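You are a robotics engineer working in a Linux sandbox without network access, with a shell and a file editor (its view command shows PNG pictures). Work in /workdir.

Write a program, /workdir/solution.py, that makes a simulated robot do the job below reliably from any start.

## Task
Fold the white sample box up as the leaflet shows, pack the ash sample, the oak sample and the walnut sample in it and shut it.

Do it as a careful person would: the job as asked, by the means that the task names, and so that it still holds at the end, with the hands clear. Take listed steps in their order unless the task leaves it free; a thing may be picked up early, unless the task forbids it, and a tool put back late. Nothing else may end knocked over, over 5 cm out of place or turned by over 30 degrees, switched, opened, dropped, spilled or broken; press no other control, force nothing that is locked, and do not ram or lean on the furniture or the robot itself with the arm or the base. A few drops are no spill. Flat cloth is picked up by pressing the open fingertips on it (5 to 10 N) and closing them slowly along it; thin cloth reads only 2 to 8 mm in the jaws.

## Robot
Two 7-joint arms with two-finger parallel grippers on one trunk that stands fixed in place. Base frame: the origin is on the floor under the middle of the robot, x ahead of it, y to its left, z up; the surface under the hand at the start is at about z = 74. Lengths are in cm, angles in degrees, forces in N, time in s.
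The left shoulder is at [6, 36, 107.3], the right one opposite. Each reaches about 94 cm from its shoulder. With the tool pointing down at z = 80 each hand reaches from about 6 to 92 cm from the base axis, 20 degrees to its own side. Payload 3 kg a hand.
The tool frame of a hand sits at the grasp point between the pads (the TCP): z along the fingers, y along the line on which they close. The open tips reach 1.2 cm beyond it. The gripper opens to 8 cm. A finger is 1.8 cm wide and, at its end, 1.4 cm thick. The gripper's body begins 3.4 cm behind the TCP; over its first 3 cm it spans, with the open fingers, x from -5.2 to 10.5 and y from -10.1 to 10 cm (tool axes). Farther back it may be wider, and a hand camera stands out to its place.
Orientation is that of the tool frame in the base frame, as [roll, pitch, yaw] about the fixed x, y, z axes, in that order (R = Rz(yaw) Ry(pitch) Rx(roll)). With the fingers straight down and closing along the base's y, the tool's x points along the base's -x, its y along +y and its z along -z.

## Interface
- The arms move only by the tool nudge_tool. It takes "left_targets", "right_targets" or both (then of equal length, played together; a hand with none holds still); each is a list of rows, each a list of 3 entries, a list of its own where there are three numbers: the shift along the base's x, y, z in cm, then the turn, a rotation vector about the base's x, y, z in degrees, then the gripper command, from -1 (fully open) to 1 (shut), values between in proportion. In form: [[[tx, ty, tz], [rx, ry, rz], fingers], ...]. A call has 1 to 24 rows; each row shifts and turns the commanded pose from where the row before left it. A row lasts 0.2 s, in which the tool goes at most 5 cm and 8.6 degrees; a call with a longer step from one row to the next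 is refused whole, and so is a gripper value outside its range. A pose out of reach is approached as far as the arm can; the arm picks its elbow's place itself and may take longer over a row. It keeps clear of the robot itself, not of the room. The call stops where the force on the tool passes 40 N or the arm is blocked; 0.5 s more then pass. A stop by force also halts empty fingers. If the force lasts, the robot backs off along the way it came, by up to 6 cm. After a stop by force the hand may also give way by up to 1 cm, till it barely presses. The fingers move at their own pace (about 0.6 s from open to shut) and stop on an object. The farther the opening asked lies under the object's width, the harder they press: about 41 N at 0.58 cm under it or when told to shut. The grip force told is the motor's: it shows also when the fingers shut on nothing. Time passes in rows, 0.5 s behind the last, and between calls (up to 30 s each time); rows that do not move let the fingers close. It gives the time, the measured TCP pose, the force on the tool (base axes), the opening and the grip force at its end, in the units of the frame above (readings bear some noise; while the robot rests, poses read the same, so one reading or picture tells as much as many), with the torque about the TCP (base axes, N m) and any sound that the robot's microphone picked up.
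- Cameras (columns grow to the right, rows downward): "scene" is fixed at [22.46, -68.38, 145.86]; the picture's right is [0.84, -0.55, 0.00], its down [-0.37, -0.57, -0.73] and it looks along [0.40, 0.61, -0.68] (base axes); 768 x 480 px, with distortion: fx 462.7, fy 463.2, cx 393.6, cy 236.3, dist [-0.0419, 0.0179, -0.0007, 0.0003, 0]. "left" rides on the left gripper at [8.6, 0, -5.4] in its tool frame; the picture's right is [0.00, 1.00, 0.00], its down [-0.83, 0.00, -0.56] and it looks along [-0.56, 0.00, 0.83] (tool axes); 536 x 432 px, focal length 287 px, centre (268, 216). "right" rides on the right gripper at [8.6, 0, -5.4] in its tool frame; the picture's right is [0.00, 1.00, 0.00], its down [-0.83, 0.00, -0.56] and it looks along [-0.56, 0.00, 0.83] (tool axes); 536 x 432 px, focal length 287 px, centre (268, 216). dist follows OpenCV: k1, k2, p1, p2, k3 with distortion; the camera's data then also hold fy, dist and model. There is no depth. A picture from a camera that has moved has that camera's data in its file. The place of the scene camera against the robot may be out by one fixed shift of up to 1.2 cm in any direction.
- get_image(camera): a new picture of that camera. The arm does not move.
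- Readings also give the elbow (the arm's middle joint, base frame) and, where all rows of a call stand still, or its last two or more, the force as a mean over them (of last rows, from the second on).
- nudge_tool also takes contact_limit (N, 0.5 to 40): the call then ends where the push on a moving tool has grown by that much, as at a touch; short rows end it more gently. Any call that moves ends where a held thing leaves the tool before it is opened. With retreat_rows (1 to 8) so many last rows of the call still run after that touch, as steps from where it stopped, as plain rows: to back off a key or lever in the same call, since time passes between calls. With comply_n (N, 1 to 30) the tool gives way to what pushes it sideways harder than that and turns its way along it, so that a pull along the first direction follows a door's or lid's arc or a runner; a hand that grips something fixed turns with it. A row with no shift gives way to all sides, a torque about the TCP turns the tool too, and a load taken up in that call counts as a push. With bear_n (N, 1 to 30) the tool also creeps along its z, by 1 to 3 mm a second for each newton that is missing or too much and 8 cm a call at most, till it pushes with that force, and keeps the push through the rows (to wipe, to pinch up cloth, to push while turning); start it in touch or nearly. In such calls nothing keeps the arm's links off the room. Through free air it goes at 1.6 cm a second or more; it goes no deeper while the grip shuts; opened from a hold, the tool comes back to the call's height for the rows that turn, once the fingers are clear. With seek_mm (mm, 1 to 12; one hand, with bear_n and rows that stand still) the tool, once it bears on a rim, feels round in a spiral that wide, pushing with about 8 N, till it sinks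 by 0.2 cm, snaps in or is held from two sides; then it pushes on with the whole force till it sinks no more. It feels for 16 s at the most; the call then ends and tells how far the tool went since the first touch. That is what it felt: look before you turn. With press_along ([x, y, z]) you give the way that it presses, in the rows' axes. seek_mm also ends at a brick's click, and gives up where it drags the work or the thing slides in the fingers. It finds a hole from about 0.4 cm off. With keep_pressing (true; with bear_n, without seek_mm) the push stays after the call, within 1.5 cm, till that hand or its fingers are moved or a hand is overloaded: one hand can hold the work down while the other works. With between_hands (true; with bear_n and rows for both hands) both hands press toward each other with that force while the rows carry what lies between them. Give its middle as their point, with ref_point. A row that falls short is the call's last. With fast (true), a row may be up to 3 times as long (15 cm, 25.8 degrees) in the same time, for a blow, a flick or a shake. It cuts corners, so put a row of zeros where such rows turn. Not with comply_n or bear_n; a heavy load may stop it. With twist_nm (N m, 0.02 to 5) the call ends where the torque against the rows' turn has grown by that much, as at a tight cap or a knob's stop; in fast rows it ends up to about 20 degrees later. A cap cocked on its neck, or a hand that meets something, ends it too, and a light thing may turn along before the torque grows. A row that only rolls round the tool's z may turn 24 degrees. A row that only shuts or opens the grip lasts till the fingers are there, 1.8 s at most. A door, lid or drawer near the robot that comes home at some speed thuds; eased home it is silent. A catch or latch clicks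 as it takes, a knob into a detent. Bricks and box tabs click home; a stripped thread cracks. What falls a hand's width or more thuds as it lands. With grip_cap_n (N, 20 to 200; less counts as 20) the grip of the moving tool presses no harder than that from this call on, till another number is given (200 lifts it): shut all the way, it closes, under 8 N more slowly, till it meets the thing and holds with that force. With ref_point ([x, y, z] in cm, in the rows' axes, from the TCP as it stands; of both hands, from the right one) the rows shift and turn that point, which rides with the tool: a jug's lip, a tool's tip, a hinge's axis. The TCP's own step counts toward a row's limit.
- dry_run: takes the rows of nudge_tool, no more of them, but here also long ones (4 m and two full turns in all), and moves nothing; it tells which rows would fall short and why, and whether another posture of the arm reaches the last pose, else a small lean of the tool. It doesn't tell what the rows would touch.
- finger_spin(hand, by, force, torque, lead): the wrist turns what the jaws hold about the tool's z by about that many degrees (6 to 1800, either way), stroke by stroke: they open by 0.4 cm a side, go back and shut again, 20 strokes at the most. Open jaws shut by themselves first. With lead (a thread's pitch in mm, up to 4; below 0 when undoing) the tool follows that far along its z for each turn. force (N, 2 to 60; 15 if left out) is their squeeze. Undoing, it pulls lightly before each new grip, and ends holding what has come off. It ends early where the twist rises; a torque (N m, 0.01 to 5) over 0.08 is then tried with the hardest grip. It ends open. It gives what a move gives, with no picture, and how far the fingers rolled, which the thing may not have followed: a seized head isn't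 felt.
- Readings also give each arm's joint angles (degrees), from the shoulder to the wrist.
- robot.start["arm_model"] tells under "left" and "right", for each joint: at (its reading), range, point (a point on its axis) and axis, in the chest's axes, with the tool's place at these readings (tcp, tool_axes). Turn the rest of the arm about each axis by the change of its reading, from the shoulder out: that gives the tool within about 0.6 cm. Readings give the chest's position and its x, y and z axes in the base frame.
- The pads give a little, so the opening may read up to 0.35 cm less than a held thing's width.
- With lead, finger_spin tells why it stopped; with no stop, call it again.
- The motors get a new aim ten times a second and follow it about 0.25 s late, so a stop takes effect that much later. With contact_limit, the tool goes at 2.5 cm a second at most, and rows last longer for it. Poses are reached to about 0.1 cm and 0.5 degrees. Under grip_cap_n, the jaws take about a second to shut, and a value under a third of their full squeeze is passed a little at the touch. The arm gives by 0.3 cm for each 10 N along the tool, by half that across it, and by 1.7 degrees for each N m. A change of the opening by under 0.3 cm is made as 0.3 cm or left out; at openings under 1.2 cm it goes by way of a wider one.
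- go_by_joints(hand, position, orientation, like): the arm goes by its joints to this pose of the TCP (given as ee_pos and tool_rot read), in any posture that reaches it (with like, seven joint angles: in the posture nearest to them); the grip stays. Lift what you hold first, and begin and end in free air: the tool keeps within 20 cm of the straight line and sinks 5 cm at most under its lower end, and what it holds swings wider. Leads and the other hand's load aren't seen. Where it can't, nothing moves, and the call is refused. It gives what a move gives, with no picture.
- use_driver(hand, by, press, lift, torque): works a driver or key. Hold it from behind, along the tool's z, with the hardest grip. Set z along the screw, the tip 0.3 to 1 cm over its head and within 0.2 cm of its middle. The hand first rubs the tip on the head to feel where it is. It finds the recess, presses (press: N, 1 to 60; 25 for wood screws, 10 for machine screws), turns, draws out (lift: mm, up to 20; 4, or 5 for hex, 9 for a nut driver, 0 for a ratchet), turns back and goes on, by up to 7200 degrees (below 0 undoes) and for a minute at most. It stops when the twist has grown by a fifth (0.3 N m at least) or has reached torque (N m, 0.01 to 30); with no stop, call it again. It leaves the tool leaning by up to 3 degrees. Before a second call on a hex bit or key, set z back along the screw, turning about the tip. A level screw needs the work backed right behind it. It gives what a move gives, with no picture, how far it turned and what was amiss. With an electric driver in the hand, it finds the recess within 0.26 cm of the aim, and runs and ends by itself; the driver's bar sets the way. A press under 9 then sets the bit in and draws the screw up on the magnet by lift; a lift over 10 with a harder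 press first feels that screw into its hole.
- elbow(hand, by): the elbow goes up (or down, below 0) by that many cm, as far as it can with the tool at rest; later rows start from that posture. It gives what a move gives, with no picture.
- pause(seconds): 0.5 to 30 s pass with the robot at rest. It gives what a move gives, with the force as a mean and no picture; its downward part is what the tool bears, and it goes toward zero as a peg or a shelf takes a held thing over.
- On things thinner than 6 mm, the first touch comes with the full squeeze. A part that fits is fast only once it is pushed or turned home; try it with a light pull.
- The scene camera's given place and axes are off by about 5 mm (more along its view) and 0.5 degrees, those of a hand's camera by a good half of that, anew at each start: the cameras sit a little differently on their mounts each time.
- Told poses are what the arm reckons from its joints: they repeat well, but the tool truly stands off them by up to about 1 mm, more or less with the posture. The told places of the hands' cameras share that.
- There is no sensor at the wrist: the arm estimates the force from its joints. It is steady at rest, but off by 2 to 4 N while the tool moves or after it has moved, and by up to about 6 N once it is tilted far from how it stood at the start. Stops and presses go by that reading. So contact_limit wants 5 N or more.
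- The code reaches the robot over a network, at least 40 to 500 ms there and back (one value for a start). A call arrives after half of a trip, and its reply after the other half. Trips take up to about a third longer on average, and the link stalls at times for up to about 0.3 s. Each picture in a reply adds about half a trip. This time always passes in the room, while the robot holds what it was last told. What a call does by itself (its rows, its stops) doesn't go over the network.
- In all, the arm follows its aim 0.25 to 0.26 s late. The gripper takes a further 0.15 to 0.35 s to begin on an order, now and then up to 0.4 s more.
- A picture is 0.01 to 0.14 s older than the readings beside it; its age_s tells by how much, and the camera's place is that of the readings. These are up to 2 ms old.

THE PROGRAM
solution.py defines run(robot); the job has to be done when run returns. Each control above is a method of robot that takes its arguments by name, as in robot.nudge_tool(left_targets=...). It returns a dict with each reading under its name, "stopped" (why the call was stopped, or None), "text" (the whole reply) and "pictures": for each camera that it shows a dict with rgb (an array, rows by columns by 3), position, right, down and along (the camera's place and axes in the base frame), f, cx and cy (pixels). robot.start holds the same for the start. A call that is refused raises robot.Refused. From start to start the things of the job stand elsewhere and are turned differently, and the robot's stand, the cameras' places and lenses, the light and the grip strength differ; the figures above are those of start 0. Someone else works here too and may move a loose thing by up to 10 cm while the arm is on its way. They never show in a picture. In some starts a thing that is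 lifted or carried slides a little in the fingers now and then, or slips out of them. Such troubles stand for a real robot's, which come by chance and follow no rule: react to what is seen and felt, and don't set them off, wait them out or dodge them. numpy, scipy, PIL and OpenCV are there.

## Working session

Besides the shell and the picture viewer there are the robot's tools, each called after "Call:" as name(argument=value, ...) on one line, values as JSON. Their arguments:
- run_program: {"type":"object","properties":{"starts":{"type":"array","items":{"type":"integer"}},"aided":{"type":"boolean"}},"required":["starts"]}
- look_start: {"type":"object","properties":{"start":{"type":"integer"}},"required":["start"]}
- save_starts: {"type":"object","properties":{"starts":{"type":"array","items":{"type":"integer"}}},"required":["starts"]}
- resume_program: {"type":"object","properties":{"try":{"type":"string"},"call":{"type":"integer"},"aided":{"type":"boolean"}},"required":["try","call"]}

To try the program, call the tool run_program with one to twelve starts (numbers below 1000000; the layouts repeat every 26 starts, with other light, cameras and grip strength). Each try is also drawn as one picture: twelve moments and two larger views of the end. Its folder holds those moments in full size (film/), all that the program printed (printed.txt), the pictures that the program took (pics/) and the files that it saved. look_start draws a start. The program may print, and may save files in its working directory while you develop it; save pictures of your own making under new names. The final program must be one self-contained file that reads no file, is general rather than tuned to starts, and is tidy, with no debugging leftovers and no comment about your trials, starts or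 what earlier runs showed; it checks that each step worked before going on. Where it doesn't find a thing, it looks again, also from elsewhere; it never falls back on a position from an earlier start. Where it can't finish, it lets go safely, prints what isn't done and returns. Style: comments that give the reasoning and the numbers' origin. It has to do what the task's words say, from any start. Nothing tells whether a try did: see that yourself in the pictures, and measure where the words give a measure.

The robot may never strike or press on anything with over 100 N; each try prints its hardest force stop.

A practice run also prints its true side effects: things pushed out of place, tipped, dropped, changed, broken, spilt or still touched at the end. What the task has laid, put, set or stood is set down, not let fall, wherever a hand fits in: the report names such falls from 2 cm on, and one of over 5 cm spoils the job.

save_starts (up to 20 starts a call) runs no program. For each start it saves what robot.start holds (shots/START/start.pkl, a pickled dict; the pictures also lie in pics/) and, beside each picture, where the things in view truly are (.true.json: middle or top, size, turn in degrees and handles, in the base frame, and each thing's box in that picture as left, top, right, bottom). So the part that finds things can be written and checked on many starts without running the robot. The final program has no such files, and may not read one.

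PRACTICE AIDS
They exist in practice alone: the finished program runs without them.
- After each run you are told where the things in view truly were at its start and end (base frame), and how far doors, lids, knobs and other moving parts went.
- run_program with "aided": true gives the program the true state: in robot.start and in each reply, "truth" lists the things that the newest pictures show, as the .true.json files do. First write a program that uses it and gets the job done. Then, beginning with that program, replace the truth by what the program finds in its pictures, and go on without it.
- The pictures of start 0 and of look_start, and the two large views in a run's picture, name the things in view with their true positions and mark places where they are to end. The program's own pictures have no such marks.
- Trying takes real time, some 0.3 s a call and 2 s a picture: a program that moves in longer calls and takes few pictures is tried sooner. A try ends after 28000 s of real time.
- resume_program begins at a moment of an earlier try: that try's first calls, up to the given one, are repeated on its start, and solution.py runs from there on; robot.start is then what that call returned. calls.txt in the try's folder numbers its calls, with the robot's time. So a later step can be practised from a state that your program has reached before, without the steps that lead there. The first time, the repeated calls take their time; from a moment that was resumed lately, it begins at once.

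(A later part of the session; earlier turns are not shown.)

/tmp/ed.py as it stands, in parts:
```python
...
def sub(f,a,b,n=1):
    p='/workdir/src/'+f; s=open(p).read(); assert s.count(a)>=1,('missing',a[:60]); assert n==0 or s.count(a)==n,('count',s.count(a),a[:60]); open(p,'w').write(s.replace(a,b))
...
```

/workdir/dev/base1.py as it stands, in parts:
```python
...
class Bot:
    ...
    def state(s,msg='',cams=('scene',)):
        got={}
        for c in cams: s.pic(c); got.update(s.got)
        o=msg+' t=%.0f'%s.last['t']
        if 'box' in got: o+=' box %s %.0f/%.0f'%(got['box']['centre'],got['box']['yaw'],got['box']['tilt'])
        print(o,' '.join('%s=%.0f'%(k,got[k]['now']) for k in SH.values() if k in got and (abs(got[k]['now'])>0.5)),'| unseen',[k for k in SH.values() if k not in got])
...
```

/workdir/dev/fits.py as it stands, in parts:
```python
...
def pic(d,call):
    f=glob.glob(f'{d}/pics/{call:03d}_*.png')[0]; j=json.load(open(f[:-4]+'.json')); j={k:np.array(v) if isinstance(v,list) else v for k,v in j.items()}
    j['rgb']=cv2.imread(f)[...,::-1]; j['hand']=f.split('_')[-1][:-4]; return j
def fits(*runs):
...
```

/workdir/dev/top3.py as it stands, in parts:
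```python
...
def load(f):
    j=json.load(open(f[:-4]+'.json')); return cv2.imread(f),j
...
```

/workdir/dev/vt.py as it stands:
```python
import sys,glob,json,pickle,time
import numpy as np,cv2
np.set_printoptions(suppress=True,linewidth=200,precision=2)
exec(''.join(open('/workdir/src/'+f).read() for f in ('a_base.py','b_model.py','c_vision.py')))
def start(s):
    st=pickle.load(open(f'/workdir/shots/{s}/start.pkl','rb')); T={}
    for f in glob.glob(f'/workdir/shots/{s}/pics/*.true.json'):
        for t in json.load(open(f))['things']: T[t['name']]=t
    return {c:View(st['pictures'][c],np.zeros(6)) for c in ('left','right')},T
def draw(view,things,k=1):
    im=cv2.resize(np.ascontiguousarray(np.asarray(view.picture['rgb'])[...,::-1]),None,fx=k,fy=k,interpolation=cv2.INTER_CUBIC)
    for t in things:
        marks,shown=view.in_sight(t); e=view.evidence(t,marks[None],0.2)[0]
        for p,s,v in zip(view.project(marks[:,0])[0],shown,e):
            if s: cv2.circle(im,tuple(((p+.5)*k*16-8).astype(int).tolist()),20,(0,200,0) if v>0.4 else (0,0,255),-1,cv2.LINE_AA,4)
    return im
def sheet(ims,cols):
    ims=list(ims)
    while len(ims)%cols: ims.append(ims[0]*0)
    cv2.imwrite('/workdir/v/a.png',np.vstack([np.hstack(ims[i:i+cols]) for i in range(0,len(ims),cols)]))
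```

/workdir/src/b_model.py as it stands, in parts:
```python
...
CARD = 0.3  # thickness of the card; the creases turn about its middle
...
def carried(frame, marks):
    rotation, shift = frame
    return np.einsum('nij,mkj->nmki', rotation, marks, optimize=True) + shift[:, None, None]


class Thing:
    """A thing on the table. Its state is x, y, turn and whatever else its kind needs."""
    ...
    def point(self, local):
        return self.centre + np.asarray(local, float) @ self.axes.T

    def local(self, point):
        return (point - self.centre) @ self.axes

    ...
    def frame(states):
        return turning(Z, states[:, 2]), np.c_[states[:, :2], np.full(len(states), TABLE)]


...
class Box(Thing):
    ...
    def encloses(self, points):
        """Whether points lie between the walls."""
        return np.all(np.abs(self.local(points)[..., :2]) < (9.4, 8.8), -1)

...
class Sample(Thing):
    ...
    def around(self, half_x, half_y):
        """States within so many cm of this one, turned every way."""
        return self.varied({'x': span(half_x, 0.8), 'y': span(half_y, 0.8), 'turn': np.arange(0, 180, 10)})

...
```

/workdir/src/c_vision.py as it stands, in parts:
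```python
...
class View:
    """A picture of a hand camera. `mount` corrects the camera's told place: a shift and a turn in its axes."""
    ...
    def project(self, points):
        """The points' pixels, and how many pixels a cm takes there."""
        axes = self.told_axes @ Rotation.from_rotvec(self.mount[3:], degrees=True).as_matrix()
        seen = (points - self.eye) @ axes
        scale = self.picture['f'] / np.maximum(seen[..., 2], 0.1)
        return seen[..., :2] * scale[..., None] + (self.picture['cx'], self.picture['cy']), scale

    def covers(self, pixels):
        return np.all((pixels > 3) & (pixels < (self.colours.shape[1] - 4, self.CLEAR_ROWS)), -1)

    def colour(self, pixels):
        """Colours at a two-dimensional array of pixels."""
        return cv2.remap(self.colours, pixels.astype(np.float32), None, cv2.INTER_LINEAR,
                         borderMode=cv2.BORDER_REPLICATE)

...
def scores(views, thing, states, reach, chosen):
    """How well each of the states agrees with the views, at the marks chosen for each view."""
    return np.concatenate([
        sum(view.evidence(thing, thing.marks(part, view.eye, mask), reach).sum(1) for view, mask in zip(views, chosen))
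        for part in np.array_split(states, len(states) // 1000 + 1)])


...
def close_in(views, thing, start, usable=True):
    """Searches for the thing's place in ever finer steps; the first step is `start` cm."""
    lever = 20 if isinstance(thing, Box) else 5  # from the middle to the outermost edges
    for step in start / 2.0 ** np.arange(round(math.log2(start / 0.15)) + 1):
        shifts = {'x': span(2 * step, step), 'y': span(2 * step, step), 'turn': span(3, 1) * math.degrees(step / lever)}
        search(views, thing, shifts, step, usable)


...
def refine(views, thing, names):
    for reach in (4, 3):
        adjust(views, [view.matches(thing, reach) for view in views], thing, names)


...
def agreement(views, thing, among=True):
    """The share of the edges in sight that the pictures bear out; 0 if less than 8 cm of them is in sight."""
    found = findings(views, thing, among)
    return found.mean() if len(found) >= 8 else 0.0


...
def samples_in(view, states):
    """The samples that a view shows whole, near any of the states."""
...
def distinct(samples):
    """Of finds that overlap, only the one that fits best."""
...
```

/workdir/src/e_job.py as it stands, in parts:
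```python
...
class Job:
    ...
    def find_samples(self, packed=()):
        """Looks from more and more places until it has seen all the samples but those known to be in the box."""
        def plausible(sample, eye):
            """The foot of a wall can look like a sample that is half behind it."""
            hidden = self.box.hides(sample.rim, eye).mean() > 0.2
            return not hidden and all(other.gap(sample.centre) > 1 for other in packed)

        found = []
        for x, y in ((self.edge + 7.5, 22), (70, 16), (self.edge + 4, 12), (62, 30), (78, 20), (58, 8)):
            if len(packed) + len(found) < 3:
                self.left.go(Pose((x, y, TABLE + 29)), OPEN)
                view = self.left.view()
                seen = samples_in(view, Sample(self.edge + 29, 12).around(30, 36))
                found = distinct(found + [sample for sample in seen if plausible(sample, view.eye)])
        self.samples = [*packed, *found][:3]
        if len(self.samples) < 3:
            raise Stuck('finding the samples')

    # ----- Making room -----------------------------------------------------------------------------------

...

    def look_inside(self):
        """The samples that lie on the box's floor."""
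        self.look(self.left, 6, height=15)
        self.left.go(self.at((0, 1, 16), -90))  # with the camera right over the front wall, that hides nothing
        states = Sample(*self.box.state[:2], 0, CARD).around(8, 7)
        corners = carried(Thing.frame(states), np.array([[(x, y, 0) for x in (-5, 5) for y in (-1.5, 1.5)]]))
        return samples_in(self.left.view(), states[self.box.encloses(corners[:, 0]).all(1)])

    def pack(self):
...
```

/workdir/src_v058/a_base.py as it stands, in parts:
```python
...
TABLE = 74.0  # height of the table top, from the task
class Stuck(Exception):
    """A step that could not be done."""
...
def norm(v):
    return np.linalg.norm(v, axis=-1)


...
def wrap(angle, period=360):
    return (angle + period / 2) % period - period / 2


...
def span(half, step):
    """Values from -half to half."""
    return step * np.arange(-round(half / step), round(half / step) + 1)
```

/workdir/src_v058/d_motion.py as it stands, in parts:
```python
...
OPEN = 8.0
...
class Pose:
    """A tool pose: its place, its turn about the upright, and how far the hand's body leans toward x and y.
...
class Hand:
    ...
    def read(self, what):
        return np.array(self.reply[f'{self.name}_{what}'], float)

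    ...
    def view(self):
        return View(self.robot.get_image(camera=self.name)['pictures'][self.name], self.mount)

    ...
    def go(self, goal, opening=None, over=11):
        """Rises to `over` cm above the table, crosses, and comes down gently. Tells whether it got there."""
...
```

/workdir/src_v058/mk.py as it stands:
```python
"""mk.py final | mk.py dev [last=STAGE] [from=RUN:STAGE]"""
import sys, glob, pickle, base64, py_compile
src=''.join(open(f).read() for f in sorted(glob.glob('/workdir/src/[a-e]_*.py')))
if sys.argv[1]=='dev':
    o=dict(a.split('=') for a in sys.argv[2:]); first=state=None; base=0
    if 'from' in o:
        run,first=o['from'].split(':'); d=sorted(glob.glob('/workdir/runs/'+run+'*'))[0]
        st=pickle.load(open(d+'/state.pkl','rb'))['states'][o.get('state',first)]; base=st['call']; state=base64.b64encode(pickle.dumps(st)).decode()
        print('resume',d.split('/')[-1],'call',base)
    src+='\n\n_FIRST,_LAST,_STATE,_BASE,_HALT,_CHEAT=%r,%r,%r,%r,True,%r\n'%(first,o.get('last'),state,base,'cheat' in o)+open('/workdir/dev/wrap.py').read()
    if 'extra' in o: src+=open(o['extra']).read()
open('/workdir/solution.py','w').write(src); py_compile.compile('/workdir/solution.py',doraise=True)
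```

View /workdir/v/a.png

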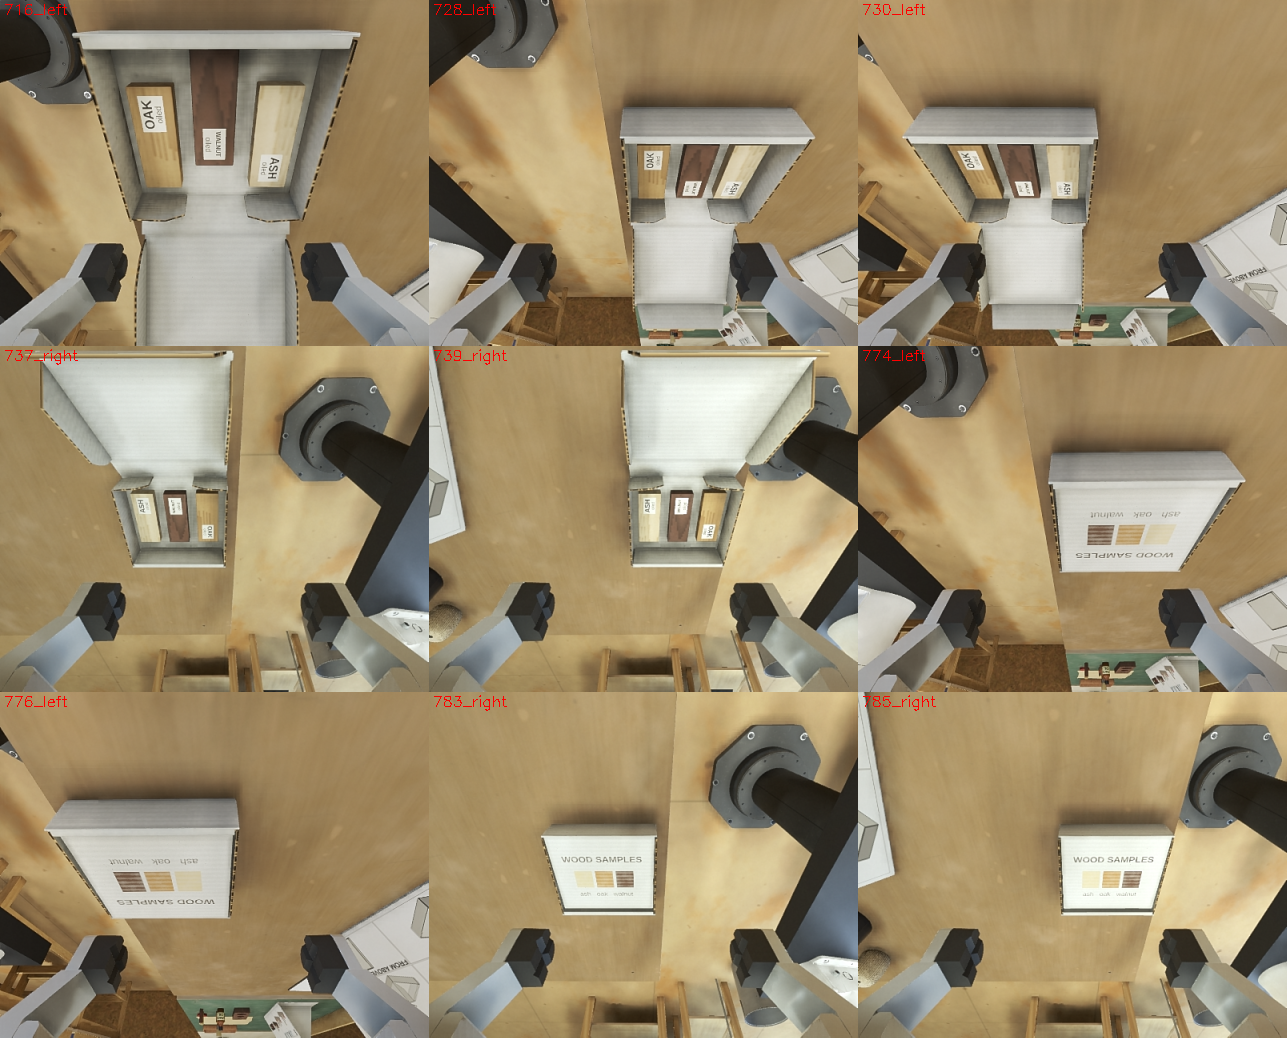

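```bash
cd /workdir && cat dev/wrap.py | head -90; cat dev/rf2.py | head -50
```

```text
# ======================= development wrapper (not part of the final program) =======================
import re, base64, pickle, sys, time, traceback
np.set_printoptions(suppress=True, linewidth=200, precision=1)
_SHORT = {'far side': 'FS', 'near side': 'NS', 'far back ear': 'FBE', 'near back ear': 'NBE', 'far front ear': 'FFE',
          'near front ear': 'NFE', 'front wall': 'FW', 'wall top': 'WT', 'inner wall': 'IW', 'back wall': 'BW',
          'lid': 'LID', 'far wing': 'FWG', 'near wing': 'NWG', 'flap': 'FL'}
_PIV = {'far side': (9.15, 0), 'near side': (-9.15, 0), 'front wall': (0, 8.66), 'back wall': (0, -8.66)}


class _Logged:
    def __init__(s, r):
        s._r = r; s.start = r.start; s.Refused = r.Refused; s.L = []; s.T = {}; s.fresh = {}; s.t = r.start.get('t', 0)
        s.out = open('trace.txt', 'w'); s.base = _BASE; s.fits = []; s.states = {}

    def note(s, *a):
        print('[%d %.0fs]' % (s.base + len(s.L), s.t), *a, file=s.out, flush=True)

    def where(s):
        return '>'.join(f.name + (':%d' % f.lineno if i == 0 else '') for i, f in reversed(list(enumerate(reversed(
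            [f for f in traceback.extract_stack() if f.filename.endswith('solution.py') and not f.name.startswith(('_', '<'))
             and f.name not in ('move', 'run', 'where', 'achieve', 'press')])))))

    def __getattr__(s, n):
        f = getattr(s._r, n)

        def _g(**k):
            try:
                r = f(**k)
            except s.Refused as e:
                s.note('REFUSED', n, s.where(), str(e)[:150]); raise
            s.t = r.get('t', s.t)
            s.L.append(dict(call=n, tag=s.where(), kw=k, r={a: b for a, b in r.items() if a != 'pictures'}))
            if n == 'get_image':
                if s.L[-1]['kw']['camera'] != 'scene' and not (len(s.L) > 2 and s.L[-3]['call'] == 'get_image' and 'views' in s.L[-1]['tag']): s.fresh = {}
                s.fresh |= {t['name'].replace('white sample box', '').strip().replace('left', 'far').replace('right', 'near')
                           .replace('lid wing', 'wing').replace('lid flap', 'flap') or 'box': t for t in r.get('truth') or []}
                s.T.update(s.fresh)
            else:
                ex = ' | '.join(l for l in r['text'].split('\n') if l.strip() and not l.startswith(('t:', 'left_', 'right_', 'chest', 'stops so far'))
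                                and 'joints allow' not in l and ('as was asked' not in l or k.get('contact_limit', 0) > 8))
                touch = r['stopped'] and k.get('contact_limit', 40) <= 8 and 'passed its limit' not in r['text']
                if ex and not touch: s.note('  !', s.where(), re.sub(r'the force on the tool | \(the readings.*', '', ex)[:150])
            return r
        return _g

    def true_box(s):
        g = s.fresh
        if 'box' not in g: return None
        c = vec(*g['box']['centre'][:2]); th = wrap(g['box']['yaw'] - 180)
        k = [n for n in _PIV if n in g]
        if len(k) >= 3:
            P = np.array([_PIV[n] for n in k]); Q = np.array([g[n]['pivot'][:2] for n in k])
            H = (P - P.mean(0)).T @ (Q - Q.mean(0)); th = math.degrees(math.atan2(H[0, 1] - H[1, 0], H[0, 0] + H[1, 1]))
        return vec(*c, th)


def _fit(self, views, panels=(), *a, **k):
    r = _R; before = self.box.state.copy(); t0 = time.process_time()
    if _CHEAT: r.get_image(camera='scene')
    ok = _real_fit(self, views, panels, *a, **k); b = self.box; tb = r.true_box()
    r.fits.append(dict(call=r.base + len(r.L), before=before, after=b.state.copy(), mount=views[0].mount.copy(), mounts=[v.mount.copy() for v in views], panels=panels, ok=ok, args=(a, k),
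                       truth=dict(r.fresh), true_box=tb, tag=r.where(), pics=[{a: v for a, v in view.picture.items() if a != 'rgb'} for view in views]))
    r.note('fit', 'ok' if ok else 'FAIL', 'ag %.2f' % agreement(views, b), b.state[:3], *(['err', np.array2string(b.state[:3] - tb, precision=2)] if tb is not None else []),
           *['%s=%.0f%s(%.2f)' % (_SHORT[p], b[p], '/%.0f' % r.fresh[p]['now'] if p in r.fresh else '', agreement(views, b, b.OWNER == p)) for p in panels],
           *['~%s=%.0f/%.0f' % (_SHORT[p], b[p], r.fresh[p]['now']) for p in PANELS if p not in panels and p in r.fresh and abs(b[p] - r.fresh[p]['now']) > 4],
           'TILT %s' % r.fresh['box']['tilt'] if r.fresh.get('box', {}).get('tilt') else '', 'cpu %.1f' % (time.process_time() - t0))
    if _CHEAT:
        if not ok or norm(b.state[:2] - tb[:2]) > 0.6 or abs(b.state[2] - tb[2]) > 1.5: b.state[:3] = tb
        b.expect({p: r.fresh[p]['now'] for p in PANELS if p in r.fresh})
        return True
    return ok


def _samples_in(view, *a, **k):
    t0 = time.process_time(); found = _real_samples_in(view, *a, **k); o = []
    for s in found:
        ts = [t for n, t in _R.fresh.items() if n.endswith(' sample')]
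        t = min(ts, key=lambda t: norm(s.state[:2] - t['centre'][:2]), default=None)
        o.append('%s fit %.2f' % (s.state[:3], s.fit) + (' %s err %s' % (t['name'][0], vec(*(s.state[:2] - t['centre'][:2]), wrap(s['turn'] - t['yaw'], 180))) if t else ''))
    _R.note('samples', '; '.join(o), 'cpu %.1f' % (time.process_time() - t0))
    return found


def _stage(name):
    real = getattr(Job, name)

    def _s(self):
        r = _R
"""rf2.py OUT RUNS... : refit all, run by run; prints only bad ones and a summary"""
exec(open('/workdir/dev/fits.py').read())
import multiprocessing as mp
SH={'far side': 'FS', 'near side': 'NS', 'far back ear': 'FBE', 'near back ear': 'NBE', 'far front ear': 'FFE','near front ear': 'NFE', 'front wall': 'FW', 'wall top': 'WT', 'inner wall': 'IW', 'back wall': 'BW','lid': 'LID', 'far wing': 'FWG', 'near wing': 'NWG', 'flap': 'FL','floor':'F'}
def one(d):
    o=[]
    for f in fits(d):
        if f['run']!=d or len(f['views'])<2 or 'true' not in f: continue
        t=f['true']; v=f['views']; P=[p for p in f['panels'] if p!='wall top']; t0=time.process_time()
        b=find_box(v,Box(*f['before']),P)
        o.append(dict(run=d,call=f['call'],P=P,t=t.state,b=b and b.state,ag=agreement(v,b or t),pag=[agreement(v,b or t,Box.OWNER==p) for p in P],cpu=time.process_time()-t0))
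    return o
if __name__=='__main__':
    cv2.setNumThreads(1)
    ds=sorted(d.split('/')[-1] for r in sys.argv[2:] for d in glob.glob('/workdir/runs/'+r+'*'))
    O=sum(mp.Pool(2).map(one,ds,1),[]); pickle.dump(O,open('/tmp/'+sys.argv[1]+'.pkl','wb')); E=[]
    for f in O:
        t=Box(*f['t'])
        if f['b'] is None: print(f['run'],f['call'],'FAIL',f['P'],'%.2f'%f['ag']); continue
        b=Box(*f['b']); e=b.state[:3]-t.state[:3]; E.append(e); bad=[p for p in f['P'] if abs(b[p]-t[p])>5.5]
        if bad or norm(e[:2])>0.5 or abs(e[2])>1 or f['ag']<0.74: print(f['run'],f['call'],'%.2f'%f['ag'],e.round(2),*['%s=%.0f/%.0f(%.1f)'%(SH[p],b[p],t[p],a) for p,a in zip(f['P'],f['pag'])])
    print(len(O),'fits rms',np.sqrt(np.mean(np.square(E),0)),'ag pct',np.percentile([f['ag'] for f in O],(1,5,25,50)),'cpu %.2f'%np.mean([f['cpu'] for f in O]))
```

```bash
cd /workdir && cat dev/fits.py; sed -n 90,140p dev/wrap.py
```

```text
"""exec-able: fits(run) -> recorded fits with their pictures"""
exec(open('/workdir/dev/vt.py').read())
def pic(d,call):
    f=glob.glob(f'{d}/pics/{call:03d}_*.png')[0]; j=json.load(open(f[:-4]+'.json')); j={k:np.array(v) if isinstance(v,list) else v for k,v in j.items()}
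    j['rgb']=cv2.imread(f)[...,::-1]; j['hand']=f.split('_')[-1][:-4]; return j
def fits(*runs):
    o=[]
    for d in sorted(d for run in runs for d in glob.glob('/workdir/runs/'+run+'*')):
        S=pickle.load(open(d+'/state.pkl','rb'))
        files=sorted((f for f in glob.glob(d+'/pics/*.json') if 'true' not in f),key=lambda f:int(f.split('/')[-1].split('_')[0])); pos=np.array([json.load(open(f))['position'] for f in files])
        last={}
        for f in S['fits']:
            f['views']=[]
            for j,q in enumerate(f.get('pics') or [f['pic']]):
                c=np.flatnonzero(norm(pos-q['position'])<0.02); n=[int(files[i].split('/')[-1].split('_')[0]) for i in c]; n=min(n,key=lambda k:abs(k-f['call']))
                p=pic(d,n); p.update(q); f['views'].append(View(p,(f['mounts'][j] if 'mounts' in f else f['mount']).copy()))
            f['run']=d.split('/')[-1]
            last.update({k:t['now'] for k,t in f['truth'].items() if k in PANELS})
            if f['true_box'] is not None: f['true']=Box(*f['true_box']); f['true'].state[3:]=f['after'][3:]; f['true'].expect(last)
            o.append(f)
    return o
        r = _R
        if _FIRST and not r.states and name != _FIRST: return
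        if _FIRST and not r.states:
            st = pickle.loads(base64.b64decode(_STATE))
            self.box = Box(*st['box']); self.edge = st['edge']; self.work_x, self.work_y = st['work']; self.obstacles = spatial.KDTree(st['obstacles'])
            self.samples = [Sample(*x) for x in st['samples']]
            for h in (self.left, self.right):
                h.mount[:], p, h.opening = st[h.name]; h.pose = Pose(*p)
        if r.states.get('stop'): return
        r.states[name] = _snap(self)
        r.note('##', name)
        try:
            real(self)
        finally:
            r.states['end'] = _snap(self)
        if name == 'survey':
            o = self.obstacles.data[:-1]; tb = r.true_box()
            r.note('box', self.box.state[:3], tb, 'edge %.1f' % self.edge, 'obstacles', len(o), *([o.min(0), o.max(0)] if len(o) else []))
        if name == 'calibrate':
            r.note('box', self.box.state[:3], r.true_box(), 'mounts', *[np.array2string(h.mount, precision=2) for h in (self.left, self.right)])
        if name == _LAST:
            r.states['stop'] = True
            if _HALT: raise _Halt
    _s.__name__ = name
    setattr(Job, name, _s)


class _Halt(Exception):
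    pass


def _snap(job):
    if job.box is None: return dict(call=_R.base + len(_R.L))
    return dict(call=_R.base + len(_R.L), box=job.box.state.tolist(), edge=job.edge, work=(job.work_x, job.work_y),
                obstacles=job.obstacles.data[::3].round(1).tolist() if job.obstacles else None, samples=[s.state.tolist() for s in job.samples],
                **{h.name: (h.mount.tolist(), (h.pose.p.tolist(), h.pose.yaw, h.pose.lean.tolist()), h.opening) for h in (job.left, job.right)})


_real_fit, Job.fit = Job.fit, _fit
_real_samples_in, samples_in = samples_in, _samples_in
for _n in ('survey', 'clear_table', 'place_blank', 'calibrate', 'fold_sides', 'fold_ears', 'fold_front', 'fold_lid_rims', 'raise_back', 'pack', 'shut'):
    _stage(_n)
_run = run


def run(robot):
    global _R
    _R = _Logged(robot)
    try:
        _run(_R)
    except _Halt:
```

```bash
cd /workdir && cat > dev/inbox.py <<'EOF'
exec(open('/workdir/dev/fits.py').read())
def cands(view, states):
    states = states[view.covers(view.project(Thing.frame(states)[1])[0])]
    rating, found = scores([view], Sample(*states[0]), states, 0.6, [slice(None, None, 3)]), []
    for _ in range(15):
        if rating.max() < 0: break
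        sample = Sample(*states[np.argmax(rating)])
        rating[norm(states[:, :2] - sample.state[:2]) < 2] = -np.inf
        close_in([view], sample, 0.6); refine([view], sample, Thing.NAMES)
        face = sample.point([(x, y, Sample.SIZE[2]) for x in span(4.5, 0.5) for y in span(1, 0.5)])
        c = view.colour(view.project(face)[0][None])[0]
        sample.pc = np.percentile(c[:, 2] - c[:, 0], (10,30,60,75,88,95)); sample.fit = agreement([view], sample)
        found.append(sample)
    return found
if __name__=='__main__':
  for f in fits(*sys.argv[1:]):
    if 'look_inside' not in f['tag']: continue
    box=Box(*f['after']); d='/workdir/runs/'+f['run']
    files=sorted((x for x in glob.glob(d+'/pics/*left.json') if 'true' not in x),key=lambda x:int(x.split('/')[-1].split('_')[0])); pos=np.array([json.load(open(x))['position'] for x in files])
    ns=[int(x.split('/')[-1].split('_')[0]) for x in files]
    c=[i for i in range(len(ns)) if norm(pos[i]-f['pics'][1]['position'])<0.02]; i=min(c,key=lambda i:abs(ns[i]-f['call']-61*(f['run']>'059')))
    if f['run']>='063': i+=1
    v=View(pic(d,ns[i]),f['mount'])
    states = Sample(*box.state[:2], 0, CARD).around(8, 7)
    corners = carried(Thing.frame(states), np.array([[(x, y, 0) for x in (-5, 5) for y in (-1.5, 1.5)]]))
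    for s in distinct([s for s in cands(v,states[box.encloses(corners[:, 0]).all(1)]) if s.fit>0.68 and s.pc[4]-s.pc[2]>0.04]):
        l=box.local(s.centre); print(f['run'],ns[i],'%5.1f %5.1f %4.0f'%(l[0],l[1],wrap(s['turn']-box['turn'],180)),'fit %.2f'%s.fit,'in' if box.encloses(s.rim).all() else 'OUT',np.array2string(s.pc,precision=2,suppress_small=True), '%.2f'%(s.pc[4]-s.pc[2]))
EOF
python3 dev/inbox.py 063 062 2>&1 | tail -40; python3 dev/inbox.py 057 058 056 > /tmp/inbox.txt; wc -l /tmp/inbox.txt;  awk '{print $7}' /tmp/inbox.txt | sort | uniq -c; sort -k7 -n /tmp/inbox.txt | head -20; awk '{print $NF, $0}' /tmp/inbox.txt | sort -n | head
```

```text
062_start23 586   3.7   2.9   90 fit 0.80 in [-0.26 -0.23 -0.18 -0.07 -0.05 -0.05] 0.13
062_start23 625   3.7  -0.3  -90 fit 1.00 in [-0.24 -0.21 -0.18 -0.07 -0.06 -0.05] 0.12
062_start23 651  -3.8  -0.6  -90 fit 1.00 in [-0.55 -0.53 -0.49 -0.08 -0.06 -0.05] 0.44
062_start23 651   3.6   0.4   89 fit 0.93 in [-0.25 -0.23 -0.2  -0.1  -0.07 -0.06] 0.12
062_start23 668  -5.9  -0.6  -90 fit 1.00 in [-0.61 -0.58 -0.51 -0.1  -0.08 -0.07] 0.43
062_start23 668   5.8  -0.3   90 fit 1.00 in [-0.26 -0.23 -0.18 -0.08 -0.07 -0.06] 0.10
062_start23 696  -6.0  -0.6  -90 fit 1.00 in [-0.63 -0.59 -0.52 -0.11 -0.08 -0.07] 0.44
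062_start23 696   5.7  -0.3   90 fit 1.00 in [-0.28 -0.25 -0.19 -0.09 -0.08 -0.06] 0.11
062_start23 696  -1.4   6.0  -30 fit 0.68 OUT [-0.47 -0.43 -0.1  -0.06 -0.05 -0.05] 0.06
063_start23 562   2.8   6.9    0 fit 0.73 OUT [-0.14 -0.12 -0.11 -0.1  -0.06 -0.05] 0.05
063_start23 592   3.5   2.2   90 fit 1.00 in [-0.34 -0.28 -0.22 -0.08 -0.06 -0.05] 0.17
063_start23 619   3.6  -0.6   90 fit 1.00 in [-0.25 -0.23 -0.19 -0.07 -0.05 -0.04] 0.14
063_start23 619   4.7   6.9    0 fit 0.83 OUT [-0.16 -0.15 -0.13 -0.12 -0.06 -0.05] 0.08
063_start23 635   3.6  -0.6   90 fit 1.00 in [-0.25 -0.23 -0.19 -0.07 -0.05 -0.04] 0.14
063_start23 635   5.3   6.9   -0 fit 0.77 OUT [-0.17 -0.15 -0.13 -0.12 -0.06 -0.05] 0.07
063_start23 664  -3.9  -0.7   90 fit 1.00 in [-0.52 -0.5  -0.46 -0.07 -0.05 -0.04] 0.41
063_start23 664   3.6  -0.6   90 fit 1.00 in [-0.25 -0.23 -0.19 -0.06 -0.04 -0.04] 0.15
063_start23 664  -2.8   6.9    0 fit 0.80 OUT [-0.15 -0.15 -0.13 -0.11 -0.06 -0.05] 0.07
063_start23 685  -5.9  -0.8  -90 fit 1.00 in [-0.6  -0.54 -0.47 -0.09 -0.07 -0.06] 0.40
063_start23 685   5.7  -0.7   90 fit 1.00 in [-0.28 -0.25 -0.18 -0.07 -0.06 -0.05] 0.12
063_start23 685   1.5   6.9   -0 fit 0.80 OUT [-0.15 -0.14 -0.11 -0.11 -0.06 -0.05] 0.05
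063_start23 716  -0.1   2.2   90 fit 1.00 in [-0.48 -0.46 -0.41 -0.07 -0.06 -0.05] 0.35
063_start23 716   5.8  -0.6   90 fit 1.00 in [-0.27 -0.25 -0.18 -0.07 -0.06 -0.05] 0.12
063_start23 716  -5.8  -1.5   90 fit 0.95 in [-0.6  -0.56 -0.5  -0.13 -0.09 -0.08] 0.40
132 /tmp/inbox.txt
      1 0.70
      1 0.75
      1 0.77
      1 0.78
      1 0.83
      1 0.92
      6 0.93
      3 0.97
    117 1.00
058_start25 622   4.1   7.6  -12 fit 0.70 OUT [-0.17 -0.11 -0.09 -0.08 -0.04 -0.03] 0.05
056_start15 605  -1.3   6.4   -8 fit 0.75 OUT [-0.29 -0.17 -0.12 -0.07 -0.07 -0.07] 0.05
057_start17 603   7.6   3.3   89 fit 0.77 OUT [-0.2  -0.18 -0.17 -0.16 -0.11 -0.09] 0.05
058_start21 627   1.4   6.2    8 fit 0.78 OUT [-0.58 -0.32 -0.22 -0.15 -0.14 -0.13] 0.08
058_start23 577   3.6   0.5   90 fit 0.83 in [-0.26 -0.24 -0.2  -0.17 -0.08 -0.07] 0.13
057_start19 588   3.5   0.3   90 fit 0.92 in [-0.21 -0.18 -0.16 -0.09 -0.05 -0.03] 0.11
056_start14 590   3.7  -0.0  -90 fit 0.93 in [-0.26 -0.24 -0.21 -0.11 -0.08 -0.07] 0.13
056_start14 632   0.1   0.2  -89 fit 0.93 in [-0.54 -0.53 -0.51 -0.13 -0.07 -0.07] 0.43
057_start16 576   5.7  -0.8  -90 fit 0.93 in [-0.22 -0.2  -0.18 -0.08 -0.07 -0.06] 0.11
058_start21 585   3.5  -0.9   89 fit 0.93 in [-0.35 -0.32 -0.28 -0.16 -0.14 -0.13] 0.14
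058_start23 595   5.8   0.4   90 fit 0.93 in [-0.29 -0.26 -0.21 -0.15 -0.08 -0.07] 0.12
058_start25 622   6.0  -0.7   90 fit 0.93 in [-0.34 -0.29 -0.24 -0.07 -0.03 -0.02] 0.20
056_start11 648   3.8  -0.7   90 fit 0.97 in [-0.31 -0.29 -0.26 -0.15 -0.13 -0.12] 0.13
057_start16 559   3.6  -0.8   89 fit 0.97 in [-0.21 -0.19 -0.17 -0.08 -0.07 -0.06] 0.11
058_start23 594   5.8   0.3   90 fit 0.97 in [-0.29 -0.27 -0.21 -0.13 -0.08 -0.07] 0.13
056_start11 620   3.8  -0.7   90 fit 1.00 in [-0.27 -0.26 -0.23 -0.11 -0.09 -0.08] 0.14
056_start11 648  -3.5  -0.8   90 fit 1.00 in [-0.65 -0.63 -0.59 -0.17 -0.15 -0.14] 0.44
056_start11 668   5.8  -0.7  -90 fit 1.00 in [-0.32 -0.3  -0.28 -0.14 -0.13 -0.12] 0.15
056_start11 668  -6.0  -0.9  -90 fit 1.00 in [-0.7  -0.67 -0.6  -0.19 -0.17 -0.16] 0.44
056_start11 696   5.9  -0.7  -90 fit 1.00 in [-0.33 -0.3  -0.28 -0.16 -0.14 -0.13] 0.14
0.05 056_start15 605  -1.3   6.4   -8 fit 0.75 OUT [-0.29 -0.17 -0.12 -0.07 -0.07 -0.07] 0.05
0.05 057_start17 603   7.6   3.3   89 fit 0.77 OUT [-0.2  -0.18 -0.17 -0.16 -0.11 -0.09] 0.05
0.05 058_start25 622   4.1   7.6  -12 fit 0.70 OUT [-0.17 -0.11 -0.09 -0.08 -0.04 -0.03] 0.05
0.08 058_start21 627   1.4   6.2    8 fit 0.78 OUT [-0.58 -0.32 -0.22 -0.15 -0.14 -0.13] 0.08
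0.10 057_start18 542   3.7  -0.8   90 fit 1.00 in [-0.15 -0.12 -0.1   0.    0.01  0.01] 0.10
0.10 057_start19 564   3.4  -0.9  -90 fit 1.00 in [-0.18 -0.17 -0.14 -0.05 -0.04 -0.04] 0.10
0.11 056_start12 590   6.1  -0.7  -90 fit 1.00 in [-0.32 -0.28 -0.14 -0.05 -0.04 -0.02] 0.11
0.11 056_start14 632   6.1  -0.7  -89 fit 1.00 in [-0.3  -0.28 -0.2  -0.1  -0.09 -0.08] 0.11
0.11 057_start16 531   3.6  -0.9   89 fit 1.00 in [-0.21 -0.19 -0.17 -0.07 -0.07 -0.06] 0.11
0.11 057_start16 559   3.6  -0.8   89 fit 0.97 in [-0.21 -0.19 -0.17 -0.08 -0.07 -0.06] 0.11
```

```bash
cd /workdir && python3 - <<'EOF'
exec(open('dev/ed.py').read())
sub('b_model.py','< (9.4, 8.8), -1)','< (9.3, 8.5), -1)')
sub('e_job.py','''        return samples_in(self.left.view(), states[self.box.encloses(corners[:, 0]).all(1)])
''','''        seen = samples_in(self.left.view(), states[self.box.encloses(corners[:, 0]).all(1)])
        return [sample for sample in seen if self.box.encloses(sample.rim).all()]  # a shaded wall can mimic one
''')
sub('e_job.py','''            if len(packed) + len(found) < 3:
                self.left.go(Pose((x, y, TABLE + 29)), OPEN)
                view = self.left.view()
                seen = samples_in(view, Sample(self.edge + 29, 12).around(30, 36))
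                found = distinct(found + [sample for sample in seen if plausible(sample, view.eye)])
        self.samples = [*packed, *found][:3]
        if len(self.samples) < 3:
            raise Stuck('finding the samples')
''','''            self.left.go(Pose((x, y, TABLE + 29)), OPEN)
            view = self.left.view()
            seen = samples_in(view, Sample(self.edge + 29, 12).around(30, 36))
            found = distinct(found + [sample for sample in seen if plausible(sample, view.eye)])
            self.samples = sorted([*packed, *found], key=lambda sample: -sample.fit)[:3]
            if len(self.samples) == 3:
                return
        raise Stuck('finding the samples')
''')
EOF
python3 src/mk.py dev; awk 'length>120' src/[a-e]_*.py; cp -r src src_v063
```

```text
(no output)
```

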